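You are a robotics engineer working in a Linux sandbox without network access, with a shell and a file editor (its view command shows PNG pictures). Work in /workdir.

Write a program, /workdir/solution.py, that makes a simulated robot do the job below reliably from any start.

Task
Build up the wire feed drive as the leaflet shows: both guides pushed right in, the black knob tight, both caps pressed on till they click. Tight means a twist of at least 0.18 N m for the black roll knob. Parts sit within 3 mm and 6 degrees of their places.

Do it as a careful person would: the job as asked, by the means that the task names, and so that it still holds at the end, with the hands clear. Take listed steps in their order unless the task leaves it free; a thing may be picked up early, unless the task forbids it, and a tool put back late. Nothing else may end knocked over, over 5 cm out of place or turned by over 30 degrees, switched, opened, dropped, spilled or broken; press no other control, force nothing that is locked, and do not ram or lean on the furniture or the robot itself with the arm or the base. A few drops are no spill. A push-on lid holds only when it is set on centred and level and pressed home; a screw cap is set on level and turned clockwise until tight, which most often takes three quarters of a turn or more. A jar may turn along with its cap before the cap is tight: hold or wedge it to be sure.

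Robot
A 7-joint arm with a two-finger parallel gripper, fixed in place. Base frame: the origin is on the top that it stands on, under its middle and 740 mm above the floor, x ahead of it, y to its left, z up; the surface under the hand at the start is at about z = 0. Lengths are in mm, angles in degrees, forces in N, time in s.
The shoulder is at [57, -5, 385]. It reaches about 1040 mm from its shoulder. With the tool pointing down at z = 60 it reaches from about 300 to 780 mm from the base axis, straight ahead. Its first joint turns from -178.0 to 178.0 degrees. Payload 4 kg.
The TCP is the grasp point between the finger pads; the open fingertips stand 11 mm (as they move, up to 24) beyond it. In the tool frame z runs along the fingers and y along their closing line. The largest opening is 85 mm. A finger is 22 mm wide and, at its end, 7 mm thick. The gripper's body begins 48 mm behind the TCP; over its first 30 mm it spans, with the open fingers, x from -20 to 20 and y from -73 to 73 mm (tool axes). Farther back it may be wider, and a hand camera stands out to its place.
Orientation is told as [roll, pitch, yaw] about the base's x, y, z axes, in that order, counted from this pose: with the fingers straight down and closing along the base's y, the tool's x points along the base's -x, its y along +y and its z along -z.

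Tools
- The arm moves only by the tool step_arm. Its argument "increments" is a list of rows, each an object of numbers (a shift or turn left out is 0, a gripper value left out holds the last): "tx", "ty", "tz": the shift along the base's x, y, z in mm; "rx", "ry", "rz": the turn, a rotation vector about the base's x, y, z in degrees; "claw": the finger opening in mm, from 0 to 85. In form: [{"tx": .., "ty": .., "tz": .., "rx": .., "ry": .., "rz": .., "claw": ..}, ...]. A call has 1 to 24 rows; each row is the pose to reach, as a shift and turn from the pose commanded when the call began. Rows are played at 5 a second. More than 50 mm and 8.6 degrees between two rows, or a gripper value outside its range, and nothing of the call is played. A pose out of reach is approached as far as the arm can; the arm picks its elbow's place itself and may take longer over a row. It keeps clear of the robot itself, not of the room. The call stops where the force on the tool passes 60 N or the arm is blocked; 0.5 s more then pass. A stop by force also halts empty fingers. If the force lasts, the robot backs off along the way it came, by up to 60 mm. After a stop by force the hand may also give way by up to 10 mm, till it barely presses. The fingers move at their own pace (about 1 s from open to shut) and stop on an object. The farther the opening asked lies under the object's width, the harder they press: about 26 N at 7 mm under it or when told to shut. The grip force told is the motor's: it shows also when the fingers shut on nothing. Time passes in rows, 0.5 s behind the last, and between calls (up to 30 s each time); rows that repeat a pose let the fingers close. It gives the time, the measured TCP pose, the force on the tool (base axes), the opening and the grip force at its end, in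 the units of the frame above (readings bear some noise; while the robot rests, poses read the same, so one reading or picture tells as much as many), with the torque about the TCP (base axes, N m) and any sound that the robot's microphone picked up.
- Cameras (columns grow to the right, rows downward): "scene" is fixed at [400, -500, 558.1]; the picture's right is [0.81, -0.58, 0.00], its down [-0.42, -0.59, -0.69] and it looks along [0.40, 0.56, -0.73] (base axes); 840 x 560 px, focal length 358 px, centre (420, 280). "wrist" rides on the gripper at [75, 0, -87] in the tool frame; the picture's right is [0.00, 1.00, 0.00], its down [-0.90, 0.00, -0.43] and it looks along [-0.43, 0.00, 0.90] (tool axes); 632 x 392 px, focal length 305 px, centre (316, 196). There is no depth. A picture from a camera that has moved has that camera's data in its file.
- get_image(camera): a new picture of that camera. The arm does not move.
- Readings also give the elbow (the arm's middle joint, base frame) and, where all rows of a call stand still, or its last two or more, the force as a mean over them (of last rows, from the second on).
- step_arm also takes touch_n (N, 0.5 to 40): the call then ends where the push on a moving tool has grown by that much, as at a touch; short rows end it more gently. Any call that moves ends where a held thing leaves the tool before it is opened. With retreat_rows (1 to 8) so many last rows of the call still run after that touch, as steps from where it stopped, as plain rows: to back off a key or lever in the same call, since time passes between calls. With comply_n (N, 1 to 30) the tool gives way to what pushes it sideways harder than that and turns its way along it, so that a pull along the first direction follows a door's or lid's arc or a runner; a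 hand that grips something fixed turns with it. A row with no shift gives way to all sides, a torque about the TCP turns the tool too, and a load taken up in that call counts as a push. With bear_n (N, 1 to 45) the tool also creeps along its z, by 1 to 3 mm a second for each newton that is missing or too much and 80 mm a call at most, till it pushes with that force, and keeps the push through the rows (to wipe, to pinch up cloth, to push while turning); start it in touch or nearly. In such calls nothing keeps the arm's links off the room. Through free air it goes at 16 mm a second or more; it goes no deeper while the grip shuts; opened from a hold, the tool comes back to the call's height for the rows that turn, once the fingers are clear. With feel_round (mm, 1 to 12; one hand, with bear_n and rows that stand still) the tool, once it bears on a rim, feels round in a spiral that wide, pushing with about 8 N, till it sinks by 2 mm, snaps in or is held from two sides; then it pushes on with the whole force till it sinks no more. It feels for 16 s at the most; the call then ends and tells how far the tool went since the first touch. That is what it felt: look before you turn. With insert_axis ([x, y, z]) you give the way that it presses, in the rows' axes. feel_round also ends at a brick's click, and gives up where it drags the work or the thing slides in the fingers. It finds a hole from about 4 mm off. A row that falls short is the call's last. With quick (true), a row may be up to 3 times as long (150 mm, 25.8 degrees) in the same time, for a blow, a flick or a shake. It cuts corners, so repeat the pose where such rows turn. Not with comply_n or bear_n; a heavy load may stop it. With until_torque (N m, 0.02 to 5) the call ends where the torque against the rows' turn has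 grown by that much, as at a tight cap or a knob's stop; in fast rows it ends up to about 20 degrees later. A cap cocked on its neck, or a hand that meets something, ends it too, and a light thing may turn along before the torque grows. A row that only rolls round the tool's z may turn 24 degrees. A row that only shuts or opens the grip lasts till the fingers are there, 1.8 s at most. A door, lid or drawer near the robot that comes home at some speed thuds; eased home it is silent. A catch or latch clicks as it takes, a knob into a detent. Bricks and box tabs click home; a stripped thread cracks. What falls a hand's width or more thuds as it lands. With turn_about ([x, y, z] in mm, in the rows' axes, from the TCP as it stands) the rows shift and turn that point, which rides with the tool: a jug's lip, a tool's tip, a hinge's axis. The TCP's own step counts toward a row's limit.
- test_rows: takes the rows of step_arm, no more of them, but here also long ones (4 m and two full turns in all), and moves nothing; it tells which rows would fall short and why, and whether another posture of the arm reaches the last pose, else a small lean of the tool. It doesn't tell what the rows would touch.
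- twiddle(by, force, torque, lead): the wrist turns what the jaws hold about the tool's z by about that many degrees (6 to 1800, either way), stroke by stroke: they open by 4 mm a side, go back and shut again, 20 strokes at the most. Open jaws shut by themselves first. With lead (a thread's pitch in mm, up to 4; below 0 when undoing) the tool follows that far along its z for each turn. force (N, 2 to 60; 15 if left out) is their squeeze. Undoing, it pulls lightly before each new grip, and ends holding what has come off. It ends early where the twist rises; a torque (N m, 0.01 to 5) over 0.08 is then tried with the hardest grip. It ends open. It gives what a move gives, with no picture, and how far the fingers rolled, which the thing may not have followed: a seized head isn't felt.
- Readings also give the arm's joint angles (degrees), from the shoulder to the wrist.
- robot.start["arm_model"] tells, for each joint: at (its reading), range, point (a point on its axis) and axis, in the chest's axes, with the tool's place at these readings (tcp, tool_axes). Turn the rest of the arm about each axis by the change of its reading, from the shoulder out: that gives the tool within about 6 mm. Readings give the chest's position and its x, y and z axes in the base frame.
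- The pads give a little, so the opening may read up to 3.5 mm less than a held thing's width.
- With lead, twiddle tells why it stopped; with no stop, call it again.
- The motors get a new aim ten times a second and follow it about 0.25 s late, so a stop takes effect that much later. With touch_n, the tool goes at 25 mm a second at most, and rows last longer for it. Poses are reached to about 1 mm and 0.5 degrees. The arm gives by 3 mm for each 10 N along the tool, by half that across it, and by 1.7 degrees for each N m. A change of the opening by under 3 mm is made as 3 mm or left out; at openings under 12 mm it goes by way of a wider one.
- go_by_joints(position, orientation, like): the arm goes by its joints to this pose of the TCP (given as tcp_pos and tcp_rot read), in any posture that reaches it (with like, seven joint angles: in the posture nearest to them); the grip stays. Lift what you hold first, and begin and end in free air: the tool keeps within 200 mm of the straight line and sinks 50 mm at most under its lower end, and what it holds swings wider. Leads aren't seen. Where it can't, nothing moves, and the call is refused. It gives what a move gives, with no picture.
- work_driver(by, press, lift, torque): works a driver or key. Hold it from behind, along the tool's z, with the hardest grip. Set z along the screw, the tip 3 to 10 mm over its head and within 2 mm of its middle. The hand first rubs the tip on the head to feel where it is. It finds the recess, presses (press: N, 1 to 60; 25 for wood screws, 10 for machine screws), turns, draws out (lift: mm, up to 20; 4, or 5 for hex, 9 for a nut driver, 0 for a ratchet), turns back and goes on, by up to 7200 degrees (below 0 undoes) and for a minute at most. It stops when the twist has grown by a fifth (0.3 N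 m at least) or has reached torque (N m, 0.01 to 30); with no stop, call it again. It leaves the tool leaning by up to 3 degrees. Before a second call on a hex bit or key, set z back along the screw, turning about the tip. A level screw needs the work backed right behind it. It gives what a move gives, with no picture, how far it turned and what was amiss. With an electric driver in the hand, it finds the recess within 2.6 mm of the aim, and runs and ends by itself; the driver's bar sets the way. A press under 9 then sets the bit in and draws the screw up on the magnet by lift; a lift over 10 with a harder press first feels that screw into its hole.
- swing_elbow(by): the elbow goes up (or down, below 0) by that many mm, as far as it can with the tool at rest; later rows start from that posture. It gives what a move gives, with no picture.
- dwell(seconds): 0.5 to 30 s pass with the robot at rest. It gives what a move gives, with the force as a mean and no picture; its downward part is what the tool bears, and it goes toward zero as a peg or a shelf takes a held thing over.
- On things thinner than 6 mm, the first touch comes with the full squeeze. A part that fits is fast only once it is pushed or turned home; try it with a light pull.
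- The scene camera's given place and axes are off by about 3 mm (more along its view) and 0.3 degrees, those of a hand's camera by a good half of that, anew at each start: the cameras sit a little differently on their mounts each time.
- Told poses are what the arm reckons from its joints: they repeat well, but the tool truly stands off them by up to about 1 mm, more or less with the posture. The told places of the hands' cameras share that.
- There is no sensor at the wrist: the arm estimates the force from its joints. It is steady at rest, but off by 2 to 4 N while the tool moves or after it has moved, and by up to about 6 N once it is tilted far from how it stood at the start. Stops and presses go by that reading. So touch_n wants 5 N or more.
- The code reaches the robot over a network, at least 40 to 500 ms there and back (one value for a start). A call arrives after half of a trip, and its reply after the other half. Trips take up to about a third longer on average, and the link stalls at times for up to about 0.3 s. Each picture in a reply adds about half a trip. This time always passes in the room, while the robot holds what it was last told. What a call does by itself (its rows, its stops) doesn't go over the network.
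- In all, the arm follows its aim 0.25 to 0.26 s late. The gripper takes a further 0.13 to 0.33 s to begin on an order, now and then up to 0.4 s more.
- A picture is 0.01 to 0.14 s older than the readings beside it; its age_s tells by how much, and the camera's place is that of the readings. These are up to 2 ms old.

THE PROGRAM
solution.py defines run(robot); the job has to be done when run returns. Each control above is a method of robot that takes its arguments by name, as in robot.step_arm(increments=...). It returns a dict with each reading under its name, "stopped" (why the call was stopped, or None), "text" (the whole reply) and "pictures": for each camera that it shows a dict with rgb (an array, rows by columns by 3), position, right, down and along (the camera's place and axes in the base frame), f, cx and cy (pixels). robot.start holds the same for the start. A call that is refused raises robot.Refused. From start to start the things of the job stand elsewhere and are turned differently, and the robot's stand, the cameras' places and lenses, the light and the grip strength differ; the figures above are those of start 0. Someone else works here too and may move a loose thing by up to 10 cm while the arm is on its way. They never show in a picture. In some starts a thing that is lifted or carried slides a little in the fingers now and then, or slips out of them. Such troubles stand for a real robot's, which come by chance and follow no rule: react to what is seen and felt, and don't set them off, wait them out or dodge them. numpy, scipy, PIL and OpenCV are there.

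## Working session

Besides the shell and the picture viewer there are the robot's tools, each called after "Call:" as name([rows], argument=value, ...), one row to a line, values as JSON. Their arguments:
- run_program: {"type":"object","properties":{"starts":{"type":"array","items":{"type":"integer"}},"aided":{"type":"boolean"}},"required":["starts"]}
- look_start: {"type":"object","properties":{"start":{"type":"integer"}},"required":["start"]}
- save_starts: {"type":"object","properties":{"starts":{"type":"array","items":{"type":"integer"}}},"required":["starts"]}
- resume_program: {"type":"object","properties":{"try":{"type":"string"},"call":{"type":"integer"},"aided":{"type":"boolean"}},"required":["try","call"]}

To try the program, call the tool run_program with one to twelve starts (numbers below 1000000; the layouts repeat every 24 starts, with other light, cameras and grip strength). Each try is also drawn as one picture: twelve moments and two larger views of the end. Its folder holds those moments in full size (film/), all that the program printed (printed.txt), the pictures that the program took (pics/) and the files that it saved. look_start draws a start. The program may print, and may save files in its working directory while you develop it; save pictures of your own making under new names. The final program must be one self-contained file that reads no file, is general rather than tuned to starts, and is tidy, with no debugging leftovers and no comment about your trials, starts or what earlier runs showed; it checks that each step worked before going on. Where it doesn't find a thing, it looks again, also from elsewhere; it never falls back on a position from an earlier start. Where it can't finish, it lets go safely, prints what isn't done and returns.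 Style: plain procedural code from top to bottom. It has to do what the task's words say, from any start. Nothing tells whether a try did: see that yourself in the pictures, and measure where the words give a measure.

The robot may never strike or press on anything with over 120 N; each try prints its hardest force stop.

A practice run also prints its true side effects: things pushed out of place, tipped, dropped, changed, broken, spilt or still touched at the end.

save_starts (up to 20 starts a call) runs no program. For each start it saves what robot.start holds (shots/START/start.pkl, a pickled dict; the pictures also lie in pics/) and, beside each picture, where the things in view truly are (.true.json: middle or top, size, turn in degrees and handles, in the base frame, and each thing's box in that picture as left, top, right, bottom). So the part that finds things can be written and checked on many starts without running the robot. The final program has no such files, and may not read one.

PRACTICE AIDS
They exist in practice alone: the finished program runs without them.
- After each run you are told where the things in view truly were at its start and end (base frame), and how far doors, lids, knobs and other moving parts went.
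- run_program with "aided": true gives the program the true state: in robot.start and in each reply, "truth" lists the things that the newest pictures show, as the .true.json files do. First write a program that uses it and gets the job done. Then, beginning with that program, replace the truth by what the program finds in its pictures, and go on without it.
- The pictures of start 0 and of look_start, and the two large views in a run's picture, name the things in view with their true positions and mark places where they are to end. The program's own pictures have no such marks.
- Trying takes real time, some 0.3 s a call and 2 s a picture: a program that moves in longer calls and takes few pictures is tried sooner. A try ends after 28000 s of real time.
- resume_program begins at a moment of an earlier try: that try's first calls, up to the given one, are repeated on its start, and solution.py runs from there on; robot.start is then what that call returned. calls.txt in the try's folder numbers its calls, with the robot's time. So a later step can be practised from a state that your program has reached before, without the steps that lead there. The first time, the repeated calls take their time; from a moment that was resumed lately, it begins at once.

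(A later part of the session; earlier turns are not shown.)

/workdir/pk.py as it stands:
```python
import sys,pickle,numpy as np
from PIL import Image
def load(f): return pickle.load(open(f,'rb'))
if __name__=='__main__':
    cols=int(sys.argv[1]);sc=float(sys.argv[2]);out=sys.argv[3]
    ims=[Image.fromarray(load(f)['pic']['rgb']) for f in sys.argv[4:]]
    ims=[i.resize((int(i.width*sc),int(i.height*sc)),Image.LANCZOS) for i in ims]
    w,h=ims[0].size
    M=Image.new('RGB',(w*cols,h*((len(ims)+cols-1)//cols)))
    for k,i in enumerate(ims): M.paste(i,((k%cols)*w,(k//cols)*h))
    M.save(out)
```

```bash
cd /workdir; cat src/10_model.py src/50_find.py
```

```text
"""Builds up the wire feed drive as its leaflet shows, guided by the wrist camera.

Lengths are in mm, angles in degrees, poses are 4 x 4 matrices.  The housing's frame has its origin
on the table midway between the two labels, x from the blue to the yellow one, y toward the leaflet.
"""
from functools import lru_cache, partial
from itertools import chain, islice, product
from types import SimpleNamespace

import cv2
import numpy as np
from numpy.linalg import inv, norm
from scipy import ndimage
from scipy.optimize import least_squares
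from scipy.spatial.transform import Rotation

job = SimpleNamespace()  # the robot, and all that has been found out so far


# ---------------------------------------------------------------- geometry

def shift(x=0.0, y=0.0, z=0.0):
    pose = np.eye(4)
    pose[:3, 3] = x, y, z
    return pose


def spin(x=0.0, y=0.0, z=0.0):
    """The pose that turns by this rotation vector."""
    pose = np.eye(4)
    pose[:3, :3] = cv2.Rodrigues(np.radians([x, y, z], dtype=float))[0]
    return pose


def place(pose, points):
    return np.asarray(points, float) @ pose[:3, :3].T + pose[:3, 3]


def turn_between(start, end):
    """The rotation vector, in the base's axes, that leads from one pose to another."""
    return Rotation.from_matrix(end[:3, :3] @ start[:3, :3].T).as_rotvec(degrees=True)


def heading(pose):
    return np.degrees(np.arctan2(pose[1, 0], pose[0, 0]))


def slant(pose):
    """The angle between a pose's z and the vertical."""
    return np.degrees(np.arccos(np.clip(pose[2, 2], -1, 1)))


def wrap(angle, period=360):
    return (angle + period / 2) % period - period / 2


def box(x0, x1, y0, y1, z0, z1):
    """A solid: its middle, its half sizes and the radius that rounds it in x and y."""
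    return ((x0 + x1) / 2, (y0 + y1) / 2, (z0 + z1) / 2, (x1 - x0) / 2, (y1 - y0) / 2, (z1 - z0) / 2, 0)


def post(x, y, radius, z0, z1):
    return (x, y, (z0 + z1) / 2, 0, 0, (z1 - z0) / 2, radius)


def distance(points, solids):
    """How far each point is outside the nearest solid."""
    solids = np.array(solids, float)
    out = np.abs(points[:, None] - solids[:, :3]) - solids[:, 3:6]
    flat = norm(np.maximum(out[..., :2], 0), axis=2) + np.minimum(out[..., :2].max(2), 0) - solids[:, 6]
    up = out[..., 2]
    return (np.hypot(np.maximum(flat, 0), np.maximum(up, 0)) + np.minimum(np.maximum(flat, up), 0)).min(1)


def skin(solid, spacing):
    """Points on the surface of a solid."""
    middle, half, radius = np.array(solid[:3]), np.array(solid[3:6], float), solid[6]
    half[:2] += radius
    ticks = [np.linspace(-1, 1, 1 + int(np.ceil(2 * size / spacing))) for size in half]
    grid = np.array(list(product(*ticks)))
    grid = grid[np.abs(grid).max(1) > 0.999]
    if radius:
        grid[:, :2] /= np.maximum(norm(grid[:, :2], axis=1, keepdims=True), 1)
    return middle + grid * half


# ---------------------------------------------------------------- the hand and the things

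DOWN = np.diag([-1.0, 1.0, -1.0, 1.0])  # the tool with its fingers straight down
FIRST_AXIS = np.array([60.0, 0.0])
STAND = [box(-110, 130, -130, 220, 0, 105), post(-55, 175, 45, 0, 1200)]

HOUSING = [
    box(-82, 92, -52, 50, 54, 62), box(-30, 30, -51, 10, 0, 54), box(-113, -30, -45, 4, 0, 54),
    box(82, 92, -51, 49, 0, 54), box(90, 108, -51, 49, 0, 7), box(-82, -72, 0, 49, 0, 54), box(-102, -80, 10, 49, 0, 7),
    box(-52, -28, -10, 10, 0, 89), box(28, 52, -10, 10, 0, 89),
    post(0, -20.5, 11, 0, 72), post(0, -20.5, 8.5, 0, 84), post(0, -20.5, 3, 0, 96),
    post(-55, 32, 5, 0, 95), post(72, -32, 8, 0, 84), post(72, -32, 4, 0, 103),
]
CRADLES = [box(170, 240, -66, 26, 0, 4), box(201, 225, 0, 20, 0, 17), box(185, 209, -60, -40, 0, 17),
           box(176, 183, 7, 13, 0, 10), box(227, 234, -53, -47, 0, 10)]  # the guides' rack
SURROUNDINGS = [  # the other job's things and the wall
    box(325, 450, -150, 150, 0, 50), box(450, 900, -150, 150, 0, 170), box(-900, 900, 270, 900, 0, 2000),
]
LEAFLET = [box(-215, 215, 0, 150, -80, 300)]  # in the frame of its face, which leans back
GUIDE = [box(-24, 0, -7.5, 7.5, -7.5, 7.5), box(0, 28, -5, 5, -5, 5), box(28, 36, -3.5, 3.5, -3.5, 3.5)]
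SOLIDS = {
    "drive roll": [post(0, 0, 20, 0, 12)],
    "black knob": [post(0, 0, 11, 0, 8), post(0, 0, 15, 7.5, 24)],
    "blue guide": GUIDE,
    "brass guide": GUIDE,
    "pressure arm": [post(0, 0, 11, 0, 24), box(0, 138, -8, 8, 0, 10), post(55, -12, 14, 0, 10),
                     post(55, -16.5, 5, 0, 32), box(116, 138, -8, 8, 0, 39)],
    "red cap": [post(0, 0, 11, 0, 16)],
    "pressure roller": [post(0, 0, 15, 0, 12)],
    "yellow cap": [post(0, 0, 9, 0, 16)],
    "tensioner": [post(0, 0, 9, 0, 20), box(0, 74, -3, 3, 7, 13), box(74, 116, -10, 10, 0, 20)],
}
SEATS = {  # in the leaflet's order
    "drive roll": shift(0, -20.5, 72),
    "black knob": shift(0, -20.5, 84),
    "blue guide": shift(-52, 0, 78),
    "brass guide": shift(52, 0, 78) @ spin(z=180),
    "pressure arm": shift(-55, 32, 62),
    "red cap": shift(-55, 32, 86.5),
    "pressure roller": shift(0, 15.5, 72),
    "yellow cap": shift(0, 15.5, 84.5),
    "tensioner": shift(72, -32, 84) @ spin(z=90),
}
TIPPED = {  # the other ways in which a part can come to lie
    "drive roll": [spin(x=90)], "pressure roller": [spin(x=90)], "tensioner": [spin(x=90)],
    "red cap": [spin(x=90), spin(x=180)], "yellow cap": [spin(x=90), spin(x=180)],
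    "black knob": [spin(x=62), spin(x=90), spin(x=180)],
    "pressure arm": [spin(y=1) @ spin(x=-90), spin(y=12) @ spin(x=90), spin(y=-7) @ spin(x=180)],
}
RACK = {"blue guide": shift(202, 10, 18.2), "brass guide": shift(210, -50, 18.2) @ spin(z=180)}


def fingertip(opening):
    """How far the fingertips stand beyond the TCP."""
    return np.interp(opening, [0, 20, 40, 60, 85], [24.2, 24.3, 22.3, 19.0, 11.0])


def hand_solids(opening):
    """The fingers and the rest of the hand, in the tool's frame."""
    half, tip = opening / 2, fingertip(opening)
    knuckles, links = 65 + opening * 0.12, 53 + opening * 0.25
    fingers, rest = [], [box(-20, 20, -knuckles, knuckles, -90, -49), box(-20, 20, -links, links, -49, -34),
                         box(-31, 31, -38, 38, -100, -78), post(0, 0, 40, -330, -98), box(-55, -30, -17, 17, -120, -82),
                         box(30, 100, -16, 16, -116, -83), box(35, 85, -45, 45, -170, -138)]
    for side in (1, -1):
        fingers.append(box(-11, 11, *sorted((side * half, side * (half + 7))), tip - 38, tip))
        fingers.append(box(-7, 7, *sorted((side * half, side * (half + 13.5))), tip - 46, tip - 6))
        rest.append(box(-20, 20, *sorted((side * half, side * (half + 31))), tip - 70, tip - 44))
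    return fingers, rest


@lru_cache(None)
def hand_points(opening):
    fingers, rest = hand_solids(opening)
    return np.vstack([skin(solid, 3.5) for solid in fingers] + [skin(solid, 14) for solid in rest])


@lru_cache(None)
def part_points(name):
    return np.vstack([skin(solid, 6) for solid in SOLIDS[name]])


def laid(name, pose):
    """A part's pose, raised or lowered so that the part rests on the mat."""
    return shift(z=-place(pose, part_points(name))[:, 2].min()) @ pose


def clearance(points, without=None):
    """The least distance of these points from everything known on the table but the part named."""
    things = [(np.eye(4), STAND)] + [(pose, LEAFLET) for pose in job.leaflets]
    if job.housing is not None:
        things.append((job.housing, SURROUNDINGS))
    least = min(distance(place(inv(pose), points), solids).min() for pose, solids in things)
    low = points[points[:, 2] < 145]
    if len(low) and job.housing is not None:
        things = [(job.housing, HOUSING + CRADLES)]
        things += [(pose, SOLIDS[name]) for name, pose in job.parts.items() if name != without]
        least = min(least, *(distance(place(inv(pose), low), solids).min() for pose, solids in things))
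    return least


# ---------------------------------------------------------------- finding things

TABLE = (-400, 330), (-340, 170)  # where parts can lie, in the housing's frame
SHELVES = [(4, (175, 235), (-62, 22)), (62, (-82, 92), (-52, 50))]  # the rack's base and the housing's plate
SURVEY = [(-130, 40), (130, 40), (130, -130), (-170, -130), (-170, -280), (130, -280),
          (270, -40), (0, -160), (-310, -200), (-300, 50), (0, 70), (240, 110)]
# A place that two looks fit goes to the earlier, more telling one.
RANKING = ["tensioner", "pressure arm", "blue guide", "brass guide", "drive roll", "pressure roller",
           "red cap", "yellow cap", "black knob"]


def sweep_for_housing():
    """Looks over the table from high up until the housing's two labels show."""
    move(shift(z=max(0, 345 - job.tool[2, 3])) @ job.tool)
    first = bearing(job.tool[:3, 3])
    move(shift(*FIRST_AXIS, 345) @ spin(z=first) @ shift(430) @ spin(z=-first) @ DOWN)
    for radius, angles in ((430, (-45, -10, 25, 60)), (520, (-62, -28, 8, 42, 77))):
        for angle in sorted(angles, key=lambda each: abs(each - first)):
            side = 90 if job.reply["joint angles"][6] < 0 else 270
            travel(shift(*FIRST_AXIS, 345) @ spin(z=angle) @ shift(radius) @ spin(z=side) @ DOWN)
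            view = look()
            area = np.eye(4), (-200, 900), (-800, 800)
            for score, pose in candidates(view, LABELS, np.eye(4), range(0, 360, 5), area, view.hand, "plain"):
                found = fit([view], LABELS, pose, (6, 6, 0, 0, 0, 5))
                if score > 0.5 and convincing(found, 0.9):
                    return found.pose
    raise RuntimeError("the housing is nowhere to be seen")


def find_housing():
    job.housing = sweep_for_housing()
    job.leaflets = [job.housing @ shift(x, y) @ spin(x=-27) for x, y in ((535, 90), (-130, 55), (130, 55))]
    views = []
    for turns in ((180, 270, 0, 90), (135, 225, 315, 45)):
        poses = [job.housing @ shift(z=height) @ spin(z=turn) @ DOWN @ shift(-30)
                 for turn, height in zip(turns, (190, 190, 150, 150))]
        poses = sorted((pose for pose in poses if posture(pose) is not None), key=lambda pose: posture(pose)[6],
                       reverse=job.reply["joint angles"][6] > 0)
        for pose in poses:
            travel(pose)
            views.append(look())
        if calibrate(views):
            return align_frames(views)
    raise RuntimeError("the housing's labels can't be measured")


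def find_leaflet():
    """Places the leaflet by the line along which it hides the mat; without one, the wide guess stays."""
    xs, ys = np.arange(-400, 325, 4.0), np.arange(40, 160, 2.0)
    masks = [(view, fixtures(view)) for view in job.survey]
    best = 25, None
    for turn in range(-12, 13):
        frame = job.housing @ spin(z=turn)
        grid = place(frame, np.stack(np.meshgrid(xs, ys, [0]), axis=-1)[:, :, 0])
        votes = 0
        for view, hidden in masks:
            mat, other = (sample((mask & ~hidden).astype(np.float32), project(view, grid))
                          for mask in (view.colours["mat"], ~view.colours["mat"]))
            votes = votes + mat[:-2] * (other[2:] - mat[2:])
        totals = cv2.boxFilter(np.clip(votes, -1, 1), -1, (105, 1), normalize=False, borderType=cv2.BORDER_CONSTANT)
        row, column = np.unravel_index(np.argmax(totals), totals.shape)
        if totals.max() > best[0]:
            best = totals.max(), frame @ shift(xs[column], ys[row + 1] - 2) @ spin(x=-27)
    if best[1] is not None:
        job.leaflets[1:] = [best[1]]


def convincing(found, seen, edges=0.55):
    return found.seen > seen and found.edges > edges and found.colour > 0.5


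def merit(found):
    return (found.edges + found.apart) / 2 * found.colour * min(found.seen + 0.3, 1)


def is_round(name, pose):
    """Whether a part that lies like this looks the same however it is turned on the mat."""
    return SEAT_TURNS[name][1] < 360 and abs(pose[2, 2]) > 0.9


def turns_of(name, rest):
    return [0] if is_round(name, rest) else range(0, 360, 6)


def right_way_round(views, name, pose):
    """A round part's pose, turned end for end if its bore shows where it shouldn't or doesn't where it should."""
    radius, height = BORES[name]
    twin, votes = pose @ shift(z=height) @ spin(x=180), 0
    for view, (end, sign) in product(views, ((pose, 1), (twin, -1))):
        eye = place(inv(end), view.mount[:3, 3])
        if -eye[2] > 0.25 * norm(eye):
            spots, across = outline(view, [(UNDER, lathe((radius, 0)))], end)
            pixels = project(view, place(end, spots))
            gap, clear = nearest_edges(view, pixels, across)
            votes += sign * np.mean((clear * (np.abs(gap) < 1.6) - 0.17) * shown(view.hand, pixels))
    return twin if votes < 0 else pose


def shows_chamfer(view, pose):
    """Whether a close view from above shows the chamfer that marks the underside of the tensioner's eye."""
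    face = fit([view], [("plain", lathe((9, 20)))], pose, (1.5, 1.5, 0, 0, 0, 0))
    spots, across = outline(view, [(TOP, lathe((5.75, 20)))], face.pose)
    ring = steepness(view, project(view, place(face.pose, spots))[:, None], across)
    return convincing(face, 0.9, 0.4) and support(ring).mean() > 0.28


def on_cradle(name, pose):
    return name in RACK and pose[2, 3] > 14 and norm((pose - job.housing @ RACK[name])[:3, 3]) < 20


def examine(views, name, pose, span):
    """Fits a part that lies about at this pose; two views also tell whether a guide is perched on top of its cradle."""
    square, perched = name == "drive roll" and is_round(name, pose), len(views) > 1 and on_cradle(name, pose)
    leeway = span, span, 4 * perched, 0, 6 * perched, 8 * (square or not is_round(name, pose))
    on_table = place(pose, part_points(name))[:, 2].min() < 3
    guesses = [pose @ spin(z=turn) for turn in (range(-45, 45, 15) if square else [0])]
    guesses += [shift(z=5) @ pose @ spin(y=slope) for slope in (-18, -6, 6, 18) if perched]
    found = max((fit(views, LOOKS[name], guess, leeway, on_table=on_table) for guess in guesses), key=merit)
    if name in BORES and name in job.lost and (name != "black knob" or is_round(name, pose)):
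        found.pose = right_way_round(views, name, found.pose)
    return found


def sightings(views, name, rests, near=None):
    """Where the views show something like this part lying in one of these ways, near a point or anywhere."""
    area = (job.housing, *TABLE) if near is None else (shift(*near[:2]), (-70, 70), (-70, 70))
    spread, least = (45, 0.42) if near is None else (15, 0.37)
    poses, hidden = [job.housing @ RACK[name]] if name in RACK else [], fixtures(views[0])
    for rest in rests:
        rough = candidates(views[0], LOOKS[name], laid(name, rest), turns_of(name, rest), area, hidden, "mat", spread)
        poses += [pose for score, pose in rough if score > 0.6 * rough[0][0]]
    fits = [examine(views, name, pose, 8) for pose in poses]
    return [found for found in fits if found.seen > 0.5 and found.edges > 0.25 and merit(found) > least]


def middle_of(name, pose):
    return place(pose, LOOKS[name][0][1].mean(0))


def in_the_open(name, pose):
    return on_cradle(name, pose) or clearance(place(pose, part_points(name))) > -4


def unclaimed(name, fits):
    """The fits of a part that no other part accounts for, the best first."""
    return [found for found in sorted(fits, key=lambda each: -merit(each) - 0.1 * convincing(each, 0.7))
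            if all(distance(place(inv(pose), [middle_of(name, found.pose) * [1, 1, 0.5]]), SOLIDS[other])[0] > 3
                   for other, pose in job.parts.items())]


def look_at(target, reach, turn=180, lean=0):
    """A view of a point, or None if the camera can't be brought there."""
    for _ in range(3):
        pose = view_pose(target, reach, turn, lean)
        if pose is None:
            break
        try:
            travel(pose)
            return look()
        except RuntimeError as trouble:
            print(f"On the way to a view: {trouble}")
    return None


def survey():
    """Looks the table over until the leaflet and all the parts are found."""
    seen = {name: [] for name in RANKING}
    for count, spot in enumerate(SURVEY):
        view = look_at(place(job.housing, [*spot, 0]), 330)
        if view is None:
            continue
        job.survey.append(view)
        job.parts, sure = {}, 0
        for name, fits in seen.items():
            if name == "black knob" or not any(each.seen > 0.95 and each.edges > 0.72 for each in fits):
                fits += sightings([view], name, [np.eye(4)])
            for found in unclaimed(name, fits)[:1]:
                job.parts[name] = found.pose
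                sure += convincing(found, 0.7)
        if count >= 3 and sure == len(SEATS):
            break
    find_leaflet()


def close_views(target):
    return [view for view in (look_at(target, 210, lean=lean) for lean in (0, 30)) if view]


def found_on_mat(name, rests, spots):
    """Looks at these spots and then closer at whatever might be the part; yields poses, each after the trust in it."""
    for spot in spots:
        view = look_at(*spot)
        fits = unclaimed(name, sightings([view], name, rests)) if view else []
        for target in [middle_of(name, found.pose) for found in fits if in_the_open(name, found.pose)][:2]:
            fits = unclaimed(name, sightings(close_views(target) or [view], name, rests, target))
            yield from [(merit(found), found.pose) for found in fits if in_the_open(name, found.pose)][:4]


def found_on_shelves(name, rests):
    """The same on the rack and on the housing's plate, where only its edges give a part away."""
    overhang = np.array([-1, 1]) * (3 + norm(middle_of(name, np.eye(4)) - part_points(name).mean(0)))
    for height, xs, ys in SHELVES:
        area, fits = (job.housing @ shift(z=height), xs + overhang, ys + overhang), []
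        views = close_views(place(area[0], [np.mean(xs), np.mean(ys), 0]))
        for view, rest in product(views, rests):
            rough = candidates(view, LOOKS[name], laid(name, rest), turns_of(name, rest), area, view.hand, None)
            fits += [examine(views, name, pose, 4) for _, pose in rough if in_the_open(name, pose)]
        finds = [(found.edges * found.colour - 0.2, found.pose) for found in fits if convincing(found, 0.6, 0.45)]
        yield from sorted(finds, key=lambda each: -each[0])


def search(name):
    """Finds a part that isn't where it was: first around that place and on the fixed things, then anywhere.

    A pose is trusted less for each time that it has been tried before.
    """
    set_claw(85)
    rests, last = [np.eye(4)] + TIPPED.get(name, []), job.lost.setdefault(name, job.housing[:3, 3])
    near = [found_on_mat(name, rests, [(last * [1, 1, 0], 270), (last * [1, 1, 0], 310, 0)]), found_on_shelves(name, rests)]
    if distance(place(inv(job.housing), [last * [1, 1, 0]]), HOUSING + CRADLES)[0] < 12:
        near.reverse()
    anywhere = found_on_mat(name, rests, [(place(job.housing, [*spot, 0]), 330) for spot in SURVEY])
    best = 0, None
    for finds, enough in ((chain(*near), 0.35), (anywhere, 0)):
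        for trust, pose in finds:
            trust *= 0.75 ** sum(norm(tried - pose[:3, 3]) < 6 for tried in job.tried)
            if trust > best[0]:
                best = trust, pose
            if trust > 0.48:
                break
        if best[0] > enough:
            job.tried.append(best[1][:3, 3])
            return best[1]
    raise RuntimeError("it is nowhere to be seen")
```

```bash
cd /workdir; grep -n "SEARCH\|MOUNT\|!!!!\|STATE" runs/042_start90/log.txt | cut -c1-150 | sed -n 1,60p; grep -n -A30 "MOUNT yellow" runs/042_start90/log.txt | head -50 | cut -c1-200
```

```text
15:STATE 1 t 49.1
16:MOUNT drive roll t49 cpu16
34:STATE 2 t 89.1
35:MOUNT black knob t89 cpu19
65:STATE 3 t 395.9
66:MOUNT blue guide t396 cpu22
106:STATE 4 t 460.5
107:MOUNT brass guide t460 cpu24
144:STATE 5 t 524.5
145:MOUNT pressure arm t524 cpu26
166:STATE 6 t 564.2
167:MOUNT red cap t564 cpu28
204:STATE 7 t 610.4
205:MOUNT pressure roller t610 cpu32
227:STATE 8 t 638.8
228:MOUNT yellow cap t639 cpu34
235:SEARCH yellow cap t658 cpu36
268:!!!! yellow cap: it is nowhere to be seen
269:STATE 9 t 765.6
270:MOUNT yellow cap t766 cpu40
272:SEARCH yellow cap t766 cpu40
305:!!!! yellow cap: it is nowhere to be seen
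306:STATE 10 t 878.5
307:MOUNT yellow cap t878 cpu45
309:SEARCH yellow cap t878 cpu45
342:!!!! yellow cap: it is nowhere to be seen
343:STATE 11 t 991.7
344:MOUNT yellow cap t992 cpu49
346:SEARCH yellow cap t992 cpu49
379:!!!! yellow cap: it is nowhere to be seen
380:STATE 12 t 1106.4
381:MOUNT yellow cap t1106 cpu54
383:SEARCH yellow cap t1106 cpu54
416:!!!! yellow cap: it is nowhere to be seen
417:STATE 13 t 1221.4
418:MOUNT yellow cap t1221 cpu58
420:SEARCH yellow cap t1221 cpu58
453:!!!! yellow cap: it is nowhere to be seen
454:!!!! Not done: yellow cap, tensioner.
228:MOUNT yellow cap t639 cpu34
229-STRAIGHTEN_ARM t639 cpu34
230-TAKE yellow cap 0.5 t639 cpu34
231-  grip tier=0 turn75 w18 tilt0 room4.9 open32 at [190.8, -112.8, 0.1] slant0
232-  look p036 t649.8 H[190.3, -113.0, 80.9] F[-0.8, -0.1, -0.1] w31.2  
233-  examine yellow cap seen1.00 edges0.80 col1.00 ap1.00 moved [-0.2 -0.1] 0 
234-    move {'touch_n': 8} to [190.6, -112.9, 26.4] t653.6 H[190.9, -112.9, 26.5] F[-0.4, 1.6, -1.0] w31.2  
235-SEARCH yellow cap t658 cpu36
236-  look p037 t668.5 H[190.2, -82.5, 158.5] F[-1.2, 0.8, -0.5] w84.8  
237-  sightings yellow cap 1 [] 
238-  look p038 t669.9 H[190.7, -83.0, 198.9] F[-1.2, 1.0, -0.9] w84.8  
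239-  sightings yellow cap 1 [] 
240-  look p039 t671.8 H[204.8, 10.5, 102.1] F[-1.5, 0.8, -1.4] w84.8  
241-  look p040 t677.2 H[198.3, 17.0, 99.8] F[-0.3, 1.0, -0.1] w84.8  
242-  look p041 t691.6 H[5.0, -31.2, 160.2] F[-1.4, -0.3, -1.0] w84.8  
243-  look p042 t694.9 H[-39.9, -6.2, 155.0] F[-1.5, 1.0, 1.1] w84.8  
244-  look p043 t697.5 H[-130.6, 10.2, 218.8] F[-0.1, 0.2, -0.4] w84.8  
245-  sightings yellow cap 1 [] 
246-  look p044 t700.8 H[129.7, 10.2, 219.1] F[-0.9, 1.3, -0.1] w84.8  
247-  sightings yellow cap 1 [] 
248-  look p045 t703.9 H[129.5, -160.3, 218.1] F[-1.2, -0.1, -0.2] w84.8  
249-  sightings yellow cap 1 [] 
250-  look p046 t707.7 H[-170.5, -159.9, 218.7] F[-1.5, 1.1, -0.1] w84.8  
251-  sightings yellow cap 1 [] 
252-  look p047 t709.8 H[-170.6, -310.7, 219.0] F[-0.3, 0.8, -0.2] w84.8  
253-  sightings yellow cap 1 [] 
254-  look p048 t724.6 H[130.6, -249.7, 218.1] F[0.4, 0.9, -0.1] w84.8  
255-  sightings yellow cap 1 [] 
256-  look p049 t727.6 H[270.6, -9.8, 218.2] F[-0.2, 1.6, -0.5] w84.8  
257-  sightings yellow cap 1 [] 
258-  look p050 t743.9 H[0.4, -190.3, 218.4] F[-1.1, 1.0, -0.3] w84.8  
--
270:MOUNT yellow cap t766 cpu40
271-STRAIGHTEN_ARM t766 cpu40
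272-SEARCH yellow cap t766 cpu40
273-  look p055 t781.6 H[190.5, -83.1, 158.7] F[0.1, 0.9, -0.7] w84.8  
274-  sightings yellow cap 1 [] 
275-  look p056 t783.0 H[190.3, -82.8, 198.4] F[-0.5, 1.1, -0.3] w84.8  
276-  sightings yellow cap 1 [] 
277-  look p057 t784.9 H[205.1, 11.0, 102.0] F[0.3, 0.6, -0.5] w84.8  
278-  look p058 t790.3 H[198.1, 17.1, 99.9] F[0.0, 0.7, -0.6] w84.8  
279-  look p059 t804.6 H[4.5, -31.5, 160.4] F[0.1, 0.4, 0.1] w84.8  
280-  look p060 t807.9 H[-39.2, -5.8, 154.1] F[-2.7, 0.6, 1.6] w84.8  
281-  look p061 t810.6 H[-130.7, 9.3, 218.0] F[-1.3, 0.5, 0.0] w84.8  
282-  sightings yellow cap 1 [] 
283-  look p062 t813.9 H[129.7, 9.6, 218.4] F[-0.3, 1.1, 0.4] w84.8  
284-  sightings yellow cap 1 [] 
285-  look p063 t817.0 H[129.8, -160.1, 218.0] F[-0.1, 1.2, -0.5] w84.8  
286-  sightings yellow cap 1 [] 
287-  look p064 t820.8 H[-169.6, -160.0, 217.7] F[-1.3, 1.5, 0.3] w84.8  
```

```bash
cd /workdir; cat src/30_vision.py
```

```text
# ---------------------------------------------------------------- how the things look

def lathe(*profile, x=0.0, y=0.0):
    """Points of a body that is round about an upright axis; the profile lists radius and height."""
    turn = np.radians(np.arange(0, 360, 7.5))
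    return np.vstack([np.c_[x + r * np.cos(turn), y + r * np.sin(turn), z + 0 * turn] for r, z in profile])


def rod(*profile, z=0.0):
    """The same about a level axis along x."""
    return lathe(*profile)[:, [2, 0, 1]] + [0, 0, z]


def slab(xs, ys, zs):
    return np.array(list(product(xs, ys, zs)), float)


def cap_look(colour, radius):
    return [(colour, lathe((radius, 0), (radius, 13), (radius - 2, 16))), (TOP, lathe((radius - 2, 16))),
            (UNDER, lathe((radius, 0)))]


def both_faces(*rims):
    """The rims on the top of a wheel, and their twins on its underside."""
    return [(TOP, rim) for rim in rims] + [(UNDER, rim * [1, 1, -1] + [0, 0, 12]) for rim in rims]


def guide_look(colour):
    return [(colour, rod((6.5, -24), (7.5, -23), (7.5, -0.3))), (colour, rod((5, 0), (5, 28), (2.3, 35.7)))]


# Each colour is a stretch in the plane of log(red / green) and log(blue / green), counted from the mat's.
COLOURS = {
    "mat": ((-0.04, 0.04), (0.1, -0.16)), "yellow": ((0.22, -0.28), (0.55, -1.4)),
    "plain": ((0.14, 0.32), (0.5, -0.2)), "blue": ((-0.1, 0.6), (-0.45, 0.9)), "red": ((0.68, 0.05), (1.5, -0.3)),
}
# A look is a list of convex shapes: bodies, each with its colour, and rims that show from one side.
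RIMS = TOP, UNDER = "top", "under"
LABELS = [("blue", slab((-49, -31), (-7, 7), [89.7])), ("yellow", slab((31, 49), (-7, 7), [89.7]))]
LOOKS = {
    "drive roll": [("plain", lathe((19.9, 0.8), (19.9, 11.2))),
                   *both_faces(lathe((19.8, 11.4)), slab((-6.2, 6.2), (-6.2, 6.2), [12]))],
    "black knob": [("black", lathe((11, 7), (14.6, 10.5), (14.6, 23))), ("black", lathe((11, 0), (11, 7))),
                   (TOP, lathe((14.2, 24))), (UNDER, lathe((11, 0)))],
    "blue guide": guide_look("blue"),
    "brass guide": guide_look("yellow"),
    "pressure arm": [("plain", slab((0, 138), (-8, 8), (0, 10))), ("plain", lathe((11, 0), (11, 23))),
                     ("plain", np.r_[lathe((9, 0), (9, 10), x=55, y=-16.5), slab((35, 75), [-8], (0, 10))]),
                     ("plain", slab((116, 138), (-8, 8), (0, 39))),
                     (TOP, lathe((10.8, 23.3))), (TOP, lathe((5.2, 24))), (UNDER, lathe((5.2, 0)))],
    "red cap": cap_look("red", 11),
    "pressure roller": [("plain", lathe((14.9, 0.7), (14.9, 11.3))),
                        *both_faces(*map(lathe, ((5.2, 11.3), (8, 12), (11.8, 12), (14.9, 11.4))))],
    "yellow cap": cap_look("yellow", 9),
    "tensioner": [("red", rod((9.9, 91.6), (9.9, 115), z=10)), ("plain", rod((7, 73.5), (7, 91), z=10)),
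                  ("plain", rod((3, 9), (3, 74), z=10)), ("plain", lathe((9, 0), (9, 20))),
                  (TOP, lathe((9, 20))), (TOP, lathe((4.2, 20))), (UNDER, lathe((9, 0))), (UNDER, lathe((4.6, 0)))],
}
BORES = {"black knob": (3.2, 24), "red cap": (3.4, 16), "yellow cap": (3.4, 16)}  # the bore's radius, the part's height


# ---------------------------------------------------------------- pictures

def project(view, points):
    """The pixels at which a view shows these points."""
    rays = place(inv(view.mount @ job.correction), points)
    return rays[..., :2] / np.maximum(rays[..., 2:], 1) * view.focus + view.middle


def sample(image, pixels):
    """An image's values at a grid of pixels; zero outside it."""
    return cv2.remap(image, pixels.astype(np.float32), None, cv2.INTER_LINEAR)


def cover(view, shapes):
    """Which pixels of a view these convex shapes take up."""
    mask = np.zeros(view.hand.shape, np.uint8)
    for points in shapes:
        points = points[place(inv(view.mount), points)[:, 2] > 8]
        if len(points):
            cv2.fillConvexPoly(mask, cv2.convexHull(np.rint(project(view, points) * 8).astype(np.int32)), 1, shift=3)
    return mask > 0


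def camera_pose(picture):
    pose = shift(*picture["position"])
    pose[:3, :3] = Rotation.from_matrix(np.transpose([picture[axis] for axis in ("right", "down", "along")])).as_matrix()
    return pose


def study(picture, tool, opening):
    """A view: a wrist picture with its colours, its edges and what the hand hides in it."""
    rgb = picture["rgb"].astype(np.float32)
    view = SimpleNamespace(mount=job.offset @ camera_pose(picture), tool=tool, hand=np.zeros(rgb.shape[:2], bool),
                           focus=picture["f"], middle=np.array([picture["cx"], picture["cy"]]) - 0.5)
    half, tip = opening / 2, fingertip(opening)
    hand = [slab((-20, 20), (-75, 75), (-90, -52))]
    for side in (1, -1):
        hand.append(slab((-11.5, 11.5), (side * (half + 0.5), side * (half + 8)), (tip - 38, tip + 0.5)))
        hand.append(slab((-9, 9), (side * (half + 4), side * (half + 15)), (tip - 46, tip - 4)))
        hand.append(np.r_[slab((-15, 15), (side * half, side * (half + 29)), (tip - 70, tip - 44)),
                          slab((-12, 12), [side * 70], (-75, -50))])
    view.hand = cover(view, [place(tool, points) for points in hand])

    tone = np.log(cv2.GaussianBlur(rgb, (0, 0), 0.8) + 10)
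    hue = tone[..., [0, 2]] - tone[..., [1]]
    green = (hue[..., 0] < 0) & (hue[..., 1] < -0.12) & ~view.hand
    if green.mean() > 0.1:
        job.mat = np.median(tone[green], axis=0)
    tone -= job.mat
    gaps = []
    for start, end in np.array(list(COLOURS.values())):
        offset, way = tone[..., [0, 2]] - tone[..., [1]] - start, end - start
        gaps.append(norm(offset - np.clip(offset @ way / (way @ way), 0, 1)[..., None] * way, axis=2))
    gaps[0] += 0.5 * np.maximum(tone[..., 1] - 0.2, 0)  # shaded mat and pale yellow differ only in brightness
    gaps[1] += 0.3 * np.clip(-tone[..., 1], 0, 1)
    view.colours = {name: np.argmin(gaps, axis=0) == index for index, name in enumerate(COLOURS)}

    down, across = np.gradient(cv2.GaussianBlur(rgb, (0, 0), 0.7), axis=(0, 1)) / (cv2.GaussianBlur(rgb, (0, 0), 5) + 30)
    view.slopes = np.dstack([(across * across).mean(2), 2 * (across * down).mean(2), (down * down).mean(2)])
    rough = cv2.erode(view.slopes[..., 0] + view.slopes[..., 2], np.ones((2, 2))) > 0.04 ** 2
    view.colours["black"] = view.colours["plain"] & (tone[..., 1] < np.where(rough, -0.6, 0.2))
    gleam = view.colours["plain"] & (tone[..., 1] > 0.25)  # brass shows white where it mirrors a lamp
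    view.colours["yellow"] = ndimage.binary_dilation(view.colours["yellow"], iterations=5, mask=gleam)
    view.colours["yellow"] = ndimage.binary_closing(view.colours["yellow"], iterations=3)
    view.slopes[ndimage.binary_erosion(view.colours["mat"], iterations=2)] *= 0.25  # these edges are mostly shadows
    return view


def look():
    """Takes a picture with the wrist camera."""
    return study(job.robot.get_image(camera="wrist")["pictures"]["wrist"], job.tool, job.opening)


def fixtures(view):
    """Which pixels of a view the hand and the fixed things take up."""
    shapes = [place(job.housing, skin(solid, 15)) for solid in HOUSING + CRADLES]
    return view.hand | cover(view, shapes + [skin(STAND[0], 30)])


# ---------------------------------------------------------------- fitting a look to pictures

def outline(view, shapes, pose):
    """Points on the edges that a look shows in a view, and the way across the edge at each."""
    hulls, eye = [], (inv(pose) @ view.mount)[2, 3]
    for colour, points in shapes:
        if colour in RIMS and (eye > points[0, 2]) != (colour == TOP):
            continue
        pixels = project(view, place(pose, points))
        order = cv2.convexHull(pixels.astype(np.float32), returnPoints=False)[:, 0]
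        order = np.r_[order, order[0]]
        sides = np.diff(pixels[order], axis=0)
        lengths = np.maximum(norm(sides, axis=1), 1e-6)
        hulls.append((colour, points[order], pixels[order], sides[:, ::-1] * [1, -1] / lengths[:, None], lengths))
    found = []
    for colour, points, _, normals, lengths in hulls:
        marks = np.r_[0, np.cumsum(lengths)]
        at = np.linspace(0, marks[-1], int(np.clip(marks[-1] / 2.5, 12, 400)), endpoint=False) + 0.1
        spots = np.transpose([np.interp(at, marks, axis) for axis in points.T])
        across = normals[np.minimum(np.searchsorted(marks, at), len(normals)) - 1]
        beside = project(view, place(pose, spots)) + 1.5 * across
        free = np.ones(len(at), bool)
        for other, _, corners, outward, _ in hulls:
            if colour not in RIMS and other not in RIMS:
                free &= ((beside[:, None] - corners[:-1]) * outward).sum(2).max(1) > 0
        found.append(np.c_[spots, across][free])
    return np.split(np.vstack(found), [3], axis=1)


def steepness(view, pixels, across):
    """How fast the picture changes at these pixels, each row of them in its own direction."""
    weights = np.c_[across[:, 0] ** 2, across[:, 0] * across[:, 1], across[:, 1] ** 2]
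    return np.sqrt(np.maximum(np.einsum("ijk,ik->ij", sample(view.slopes, pixels), weights), 0))


def support(steep):
    return steep ** 2 / (steep ** 2 + 0.05 ** 2)


def shown(hidden, pixels):
    return sample((~hidden).astype(np.float32), pixels[None])[0] > 0.99


def nearest_edges(view, pixels, across):
    """How far across the nearest clear edge is from each pixel, and how clear it is."""
    steps = np.linspace(-3, 3, 25)
    steep = steepness(view, pixels[:, None] + steps[:, None] * across[:, None], across)
    peaks = (steep[:, 1:-1] >= steep[:, :-2]) & (steep[:, 1:-1] > steep[:, 2:])
    best = 1 + np.argmax(peaks * steep[:, 1:-1] * np.exp(-steps[1:-1] ** 2 / 5), axis=1)
    near = np.abs(steps - steps[best, None]) < 1.1
    top = steep[np.arange(len(best)), best]
    mass = near * np.maximum(steep - 0.7 * top[:, None], 0) + 1e-9 * near
    return (mass * steps).sum(1) / mass.sum(1), support(top) * peaks.any(1)


def colour_shares(views, masks, shapes, pose):
    """The share of a look's area that has the look's colours, and the share of its border that hasn't."""
    inner, outer = [], []
    for view, hidden in zip(views, masks):
        bodies = [(view.colours[colour], cover(view, [place(pose, points)]))
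                  for colour, points in shapes if colour not in RIMS]
        inner += [coloured[inside & ~hidden] for coloured, inside in bodies]
        coloured, inside = np.any(bodies, axis=0)
        near, far = (cv2.dilate(inside.astype(np.uint8), np.ones((size, size))) > 0 for size in (5, 11))
        outer.append(~coloured[far & ~near & ~hidden])
    return [sum(map(np.sum, tests)) / max(sum(map(len, tests)), 1) for tests in (inner, outer)]


def fit(views, shapes, pose, leeway, frame=None, on_table=False):
    """Shifts and turns a pose, within the leeway along and about the frame's axes, to suit the views.

    Tells the pose, the share of its edges that are in sight, and how well edges and colours agree.
    """
    if frame is None:
        frame = shift(*place(pose, np.vstack([points for _, points in shapes]).mean(0))) @ spin(z=heading(pose))
    axes = np.diag(np.array(leeway, float))[np.nonzero(leeway)]
    masks = [fixtures(view) if on_table else view.hand for view in views]

    def moved(amounts):
        change = amounts @ axes
        return frame @ shift(*change[:3]) @ spin(*change[3:]) @ inv(frame) @ pose

    def edges(amounts):
        for view, hidden in zip(views, masks):
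            spots, across = outline(view, shapes, moved(amounts))
            pixels = project(view, place(moved(amounts), spots))
            rates = [(project(view, place(moved(amounts + step), spots)) - pixels) * 10 for step in np.eye(len(axes)) / 10]
            yield view, pixels, across, np.stack(rates, axis=2), shown(hidden, pixels)

    amounts = np.zeros(len(axes))
    draws = np.random.default_rng(0).uniform(-1, 1, (3000, len(axes)))
    for width in (1, 0.25):
        total = 0
        for view, pixels, across, rates, seen in edges(amounts):
            if seen.any():
                tried = pixels[seen, None] + np.einsum("ijk,lk->ilj", rates[seen], draws * width)
                total = total + support(steepness(view, tried, across[seen]) / 1.5).sum(0)
        amounts = amounts + width * draws[np.argmax(total * (1 - 0.04 * (draws ** 2).sum(1) * width))]
    for slack in (1.5, 1.0, 0.6, 0.5, 0.5):
        rows = [(*nearest_edges(view, pixels, across), np.einsum("ijk,ij->ik", rates, across), seen)
                for view, pixels, across, rates, seen in edges(amounts)]
        gap, clear, rate, seen = (np.concatenate(column) for column in zip(*rows))
        weight = seen * clear / (1 + (gap / slack) ** 2)
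        amounts = amounts + np.linalg.solve(rate.T * weight @ rate + np.eye(len(axes)), rate.T * weight @ gap - amounts)
    colour, apart = colour_shares(views, masks, shapes, moved(amounts))
    return SimpleNamespace(pose=moved(amounts), seen=seen.mean(), colour=colour, apart=apart,
                           edges=(seen * clear * np.exp(-gap ** 4 / 2)).sum() / max(seen.sum(), 1))


def candidates(view, shapes, rest, turns, area, hidden, ground, spread=45):
    """The likeliest poses for a look, by its colours and the ground's around them, or by its edges if there is no ground.

    The area is a frame with ranges in x and y; rest is how the thing lies when not shifted or turned.
    Poses at one place differ in their turn by the spread or more.  Each comes after its score.
    """
    frame, xs, ys = area
    cell = 2.0 if ground else 1.25
    rest = shift(*-place(rest, shapes[0][1].mean(0))[:2]) @ rest
    bodies = [(colour, place(rest, points)) for colour, points in shapes if colour not in RIMS]
    reach = int(max(norm(points[:, :2], axis=1).max() for _, points in bodies) / cell) + 6
    patches = {colour: np.zeros((2 * reach + 1,) * 2, np.uint8) for colour in dict(bodies)}
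    for colour, points in bodies:
        corners = np.rint((points[:, :2] / cell + reach) * 8).astype(np.int32)
        cv2.fillConvexPoly(patches[colour], cv2.convexHull(corners), 1, shift=3)
    if ground:
        outside = cv2.distanceTransform((sum(patches.values()) == 0).astype(np.uint8), cv2.DIST_L2, 5)
        patches[ground] = (outside > 0.9) & (outside < 3.6)

    ticks = [np.arange(low - reach * cell, high + reach * cell, cell) for low, high in (xs, ys)]
    grid = np.stack(np.meshgrid(*ticks, [bodies[0][1][:, 2].mean()]), axis=-1)[:, :, 0]
    pixels = project(view, place(frame, grid))
    seen = sample((~hidden).astype(np.float32), pixels)
    maps = {colour: sample((view.colours[colour] & ~hidden).astype(np.float32), pixels) for colour in patches}
    likely = (cv2.blur(maps[bodies[0][0]], (5, 5)) > 0.3) & (cv2.blur(maps.get(ground, seen), (25, 25)) > 0.03)
    cells = np.flatnonzero(np.pad(likely[reach:-reach, reach:-reach], reach))
    places, scores, found = grid.reshape(-1, 3)[cells, :2], np.ones((len(turns), len(cells))), []
    for colour, patch in patches.items():
        spots = np.random.default_rng(0).permutation(np.argwhere(patch)[:, [1, 0, 0]] - reach)[:80]
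        for score, turn in zip(scores, turns):
            probes = cells[:, None] + np.rint(place(spin(z=turn), spots)).astype(int) @ [1, seen.shape[1], 0]
            known = 0.1 + 0.9 * seen.take(probes).mean(1)
            score *= maps[colour].take(probes).mean(1) / np.maximum(known, 0.35 if colour == ground else 0.7)
    for score, turn in zip(scores, turns if len(cells) and not ground else []):
        pose = frame @ shift(*places.mean(0)) @ spin(z=turn) @ rest
        spots, across = (each[::1 + len(each) // 70] for each in outline(view, shapes, pose))
        pixels = project(view, place(pose, spots)[:, None] + (places - places.mean(0)) @ frame[:3, :2].T)
        score *= support(steepness(view, pixels, across)).mean(0)
    while len(found) < 270 / spread and scores.max(initial=0) > 0.2:
        turn, index = np.unravel_index(np.argmax(scores), scores.shape)
        found.append((scores.max(), frame @ shift(*places[index]) @ spin(z=turns[turn]) @ rest))
        scores[np.ix_(np.abs(wrap(np.array(turns) - turns[turn])) < spread, norm(places - places[index], axis=1) < 20)] = 0
    return found


def calibrate(views):
    """Finds the housing's pose and the camera's true place on the hand from views of the labels."""
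    centres = np.array([points.mean(0) for _, points in LABELS])
    fits = [fit([view], LABELS, job.housing, (7, 7, 4, 0, 0, 4)) for view in views]
    sights = [(view, project(view, place(found.pose, centres))) for view, found in zip(views, fits)
              if found.seen > 0.8 and found.edges > 0.7]
    if len(sights) < 3:
        return False
    rough = job.housing

    def misses(amounts):
        job.correction = shift(*amounts[:3]) @ spin(*amounts[3:6])
        job.housing = rough @ shift(*amounts[6:8]) @ spin(z=amounts[8])
        gaps = [project(view, place(job.housing, centres)) - pixels for view, pixels in sights]
        return np.r_[np.ravel(gaps) / 0.25, amounts[:3] / 1.5, amounts[3:6] / 0.17]

    return np.abs(misses(least_squares(misses, np.zeros(9)).x)).max() < 6


def align_frames(views):
    """Removes the fixed shift between the camera's told places and the tool's, from views at several turns."""
    rates = np.vstack([np.c_[view.tool[:3, :3], np.eye(3, 2)] for view in views])
    gaps = np.concatenate([view.mount[:3, 3] - view.tool[:3, 3] for view in views])
    job.camera[:3, 3], stray = np.split(np.linalg.lstsq(rates, gaps, rcond=None)[0], [3])
    job.offset = shift(*-stray)
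    job.housing = job.offset @ job.housing
```

```bash
cd /workdir; python pk.py 3 0.8 /tmp/a.png runs/042_start90/p036.pkl runs/042_start90/p037.pkl runs/042_start90/p038.pkl runs/042_start90/p045.pkl runs/042_start90/p048.pkl runs/042_start90/p049.pkl; sed -n 225,240p runs/042_start90/log.txt | cut -c1-200
```

```text
  bearings 7 seen0.94 edges0.55 col0.91 ap0.21 [0. 0. 0.] turn -0.18
  SIGHTED pressure roller seen1.00 edges0.75 col1.00 ap0.00 proud 0.2 yaw -0.0 
STATE 8 t 638.8
MOUNT yellow cap t639 cpu34
STRAIGHTEN_ARM t639 cpu34
TAKE yellow cap 0.5 t639 cpu34
  grip tier=0 turn75 w18 tilt0 room4.9 open32 at [190.8, -112.8, 0.1] slant0
  look p036 t649.8 H[190.3, -113.0, 80.9] F[-0.8, -0.1, -0.1] w31.2  
  examine yellow cap seen1.00 edges0.80 col1.00 ap1.00 moved [-0.2 -0.1] 0 
    move {'touch_n': 8} to [190.6, -112.9, 26.4] t653.6 H[190.9, -112.9, 26.5] F[-0.4, 1.6, -1.0] w31.2  
SEARCH yellow cap t658 cpu36
  look p037 t668.5 H[190.2, -82.5, 158.5] F[-1.2, 0.8, -0.5] w84.8  
  sightings yellow cap 1 [] 
  look p038 t669.9 H[190.7, -83.0, 198.9] F[-1.2, 1.0, -0.9] w84.8  
  sightings yellow cap 1 [] 
  look p039 t671.8 H[204.8, 10.5, 102.1] F[-1.5, 0.8, -1.4] w84.8  
```

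View /tmp/a.png

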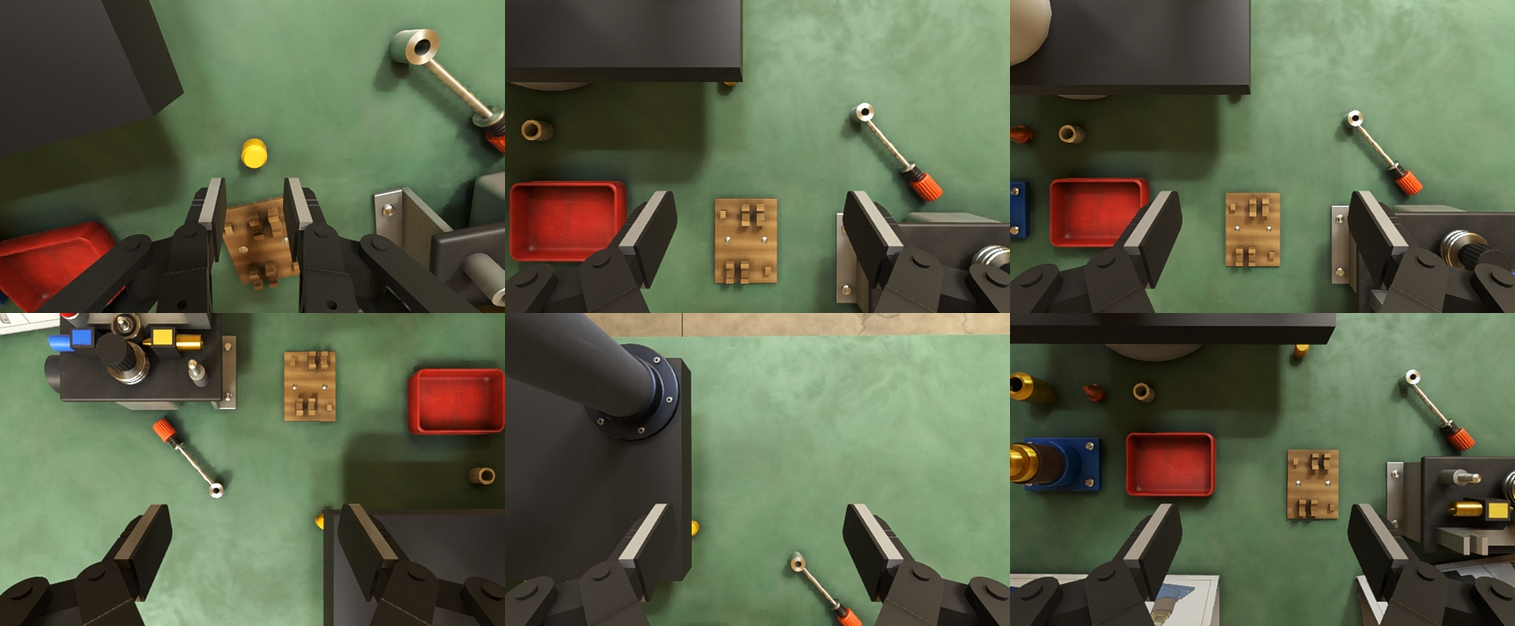

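```bash
cd /workdir; cat mk.sh; sed -n 1,60p dev/t33.py | cut -c1-170; python pk.py 2 1.3 /tmp/a.png runs/042_start90/p036.pkl runs/042_start90/p037.pkl runs/042_start90/p048.pkl runs/042_start90/p049.pkl
```

```text
#!/bin/bash
# usage: mk.sh devfile...  -> runs offline
cat src/[1-9]*.py dev/aid.py dev/ds.py "$@" > t_$$.py && OMP_NUM_THREADS=1 OPENBLAS_NUM_THREADS=1 python t_$$.py; rm t_$$.py
import zlib
vars(job).update(pickle.loads(zlib.decompress(open('runs/040_start68/state03.z','rb').read())))
name=job.held; t=time.time(); P=free_spot(name); print(place(inv(job.housing),P[:3,3]).round(),slant(P),'%.0fs'%(time.time()-t))
for _ in range(3):
    g=choose_grip(name,P); print(g.tier,g.room,slant(P@g.pose@DOWN))
    if g.tier==0: break
    job.grip=g; job.in_hand=inv(g.pose); job.tool=P@g.pose; job.opening=g.width; t=time.time(); P=free_spot(name); print(place(inv(job.housing),P[:3,3]).round(),slant(P),
```

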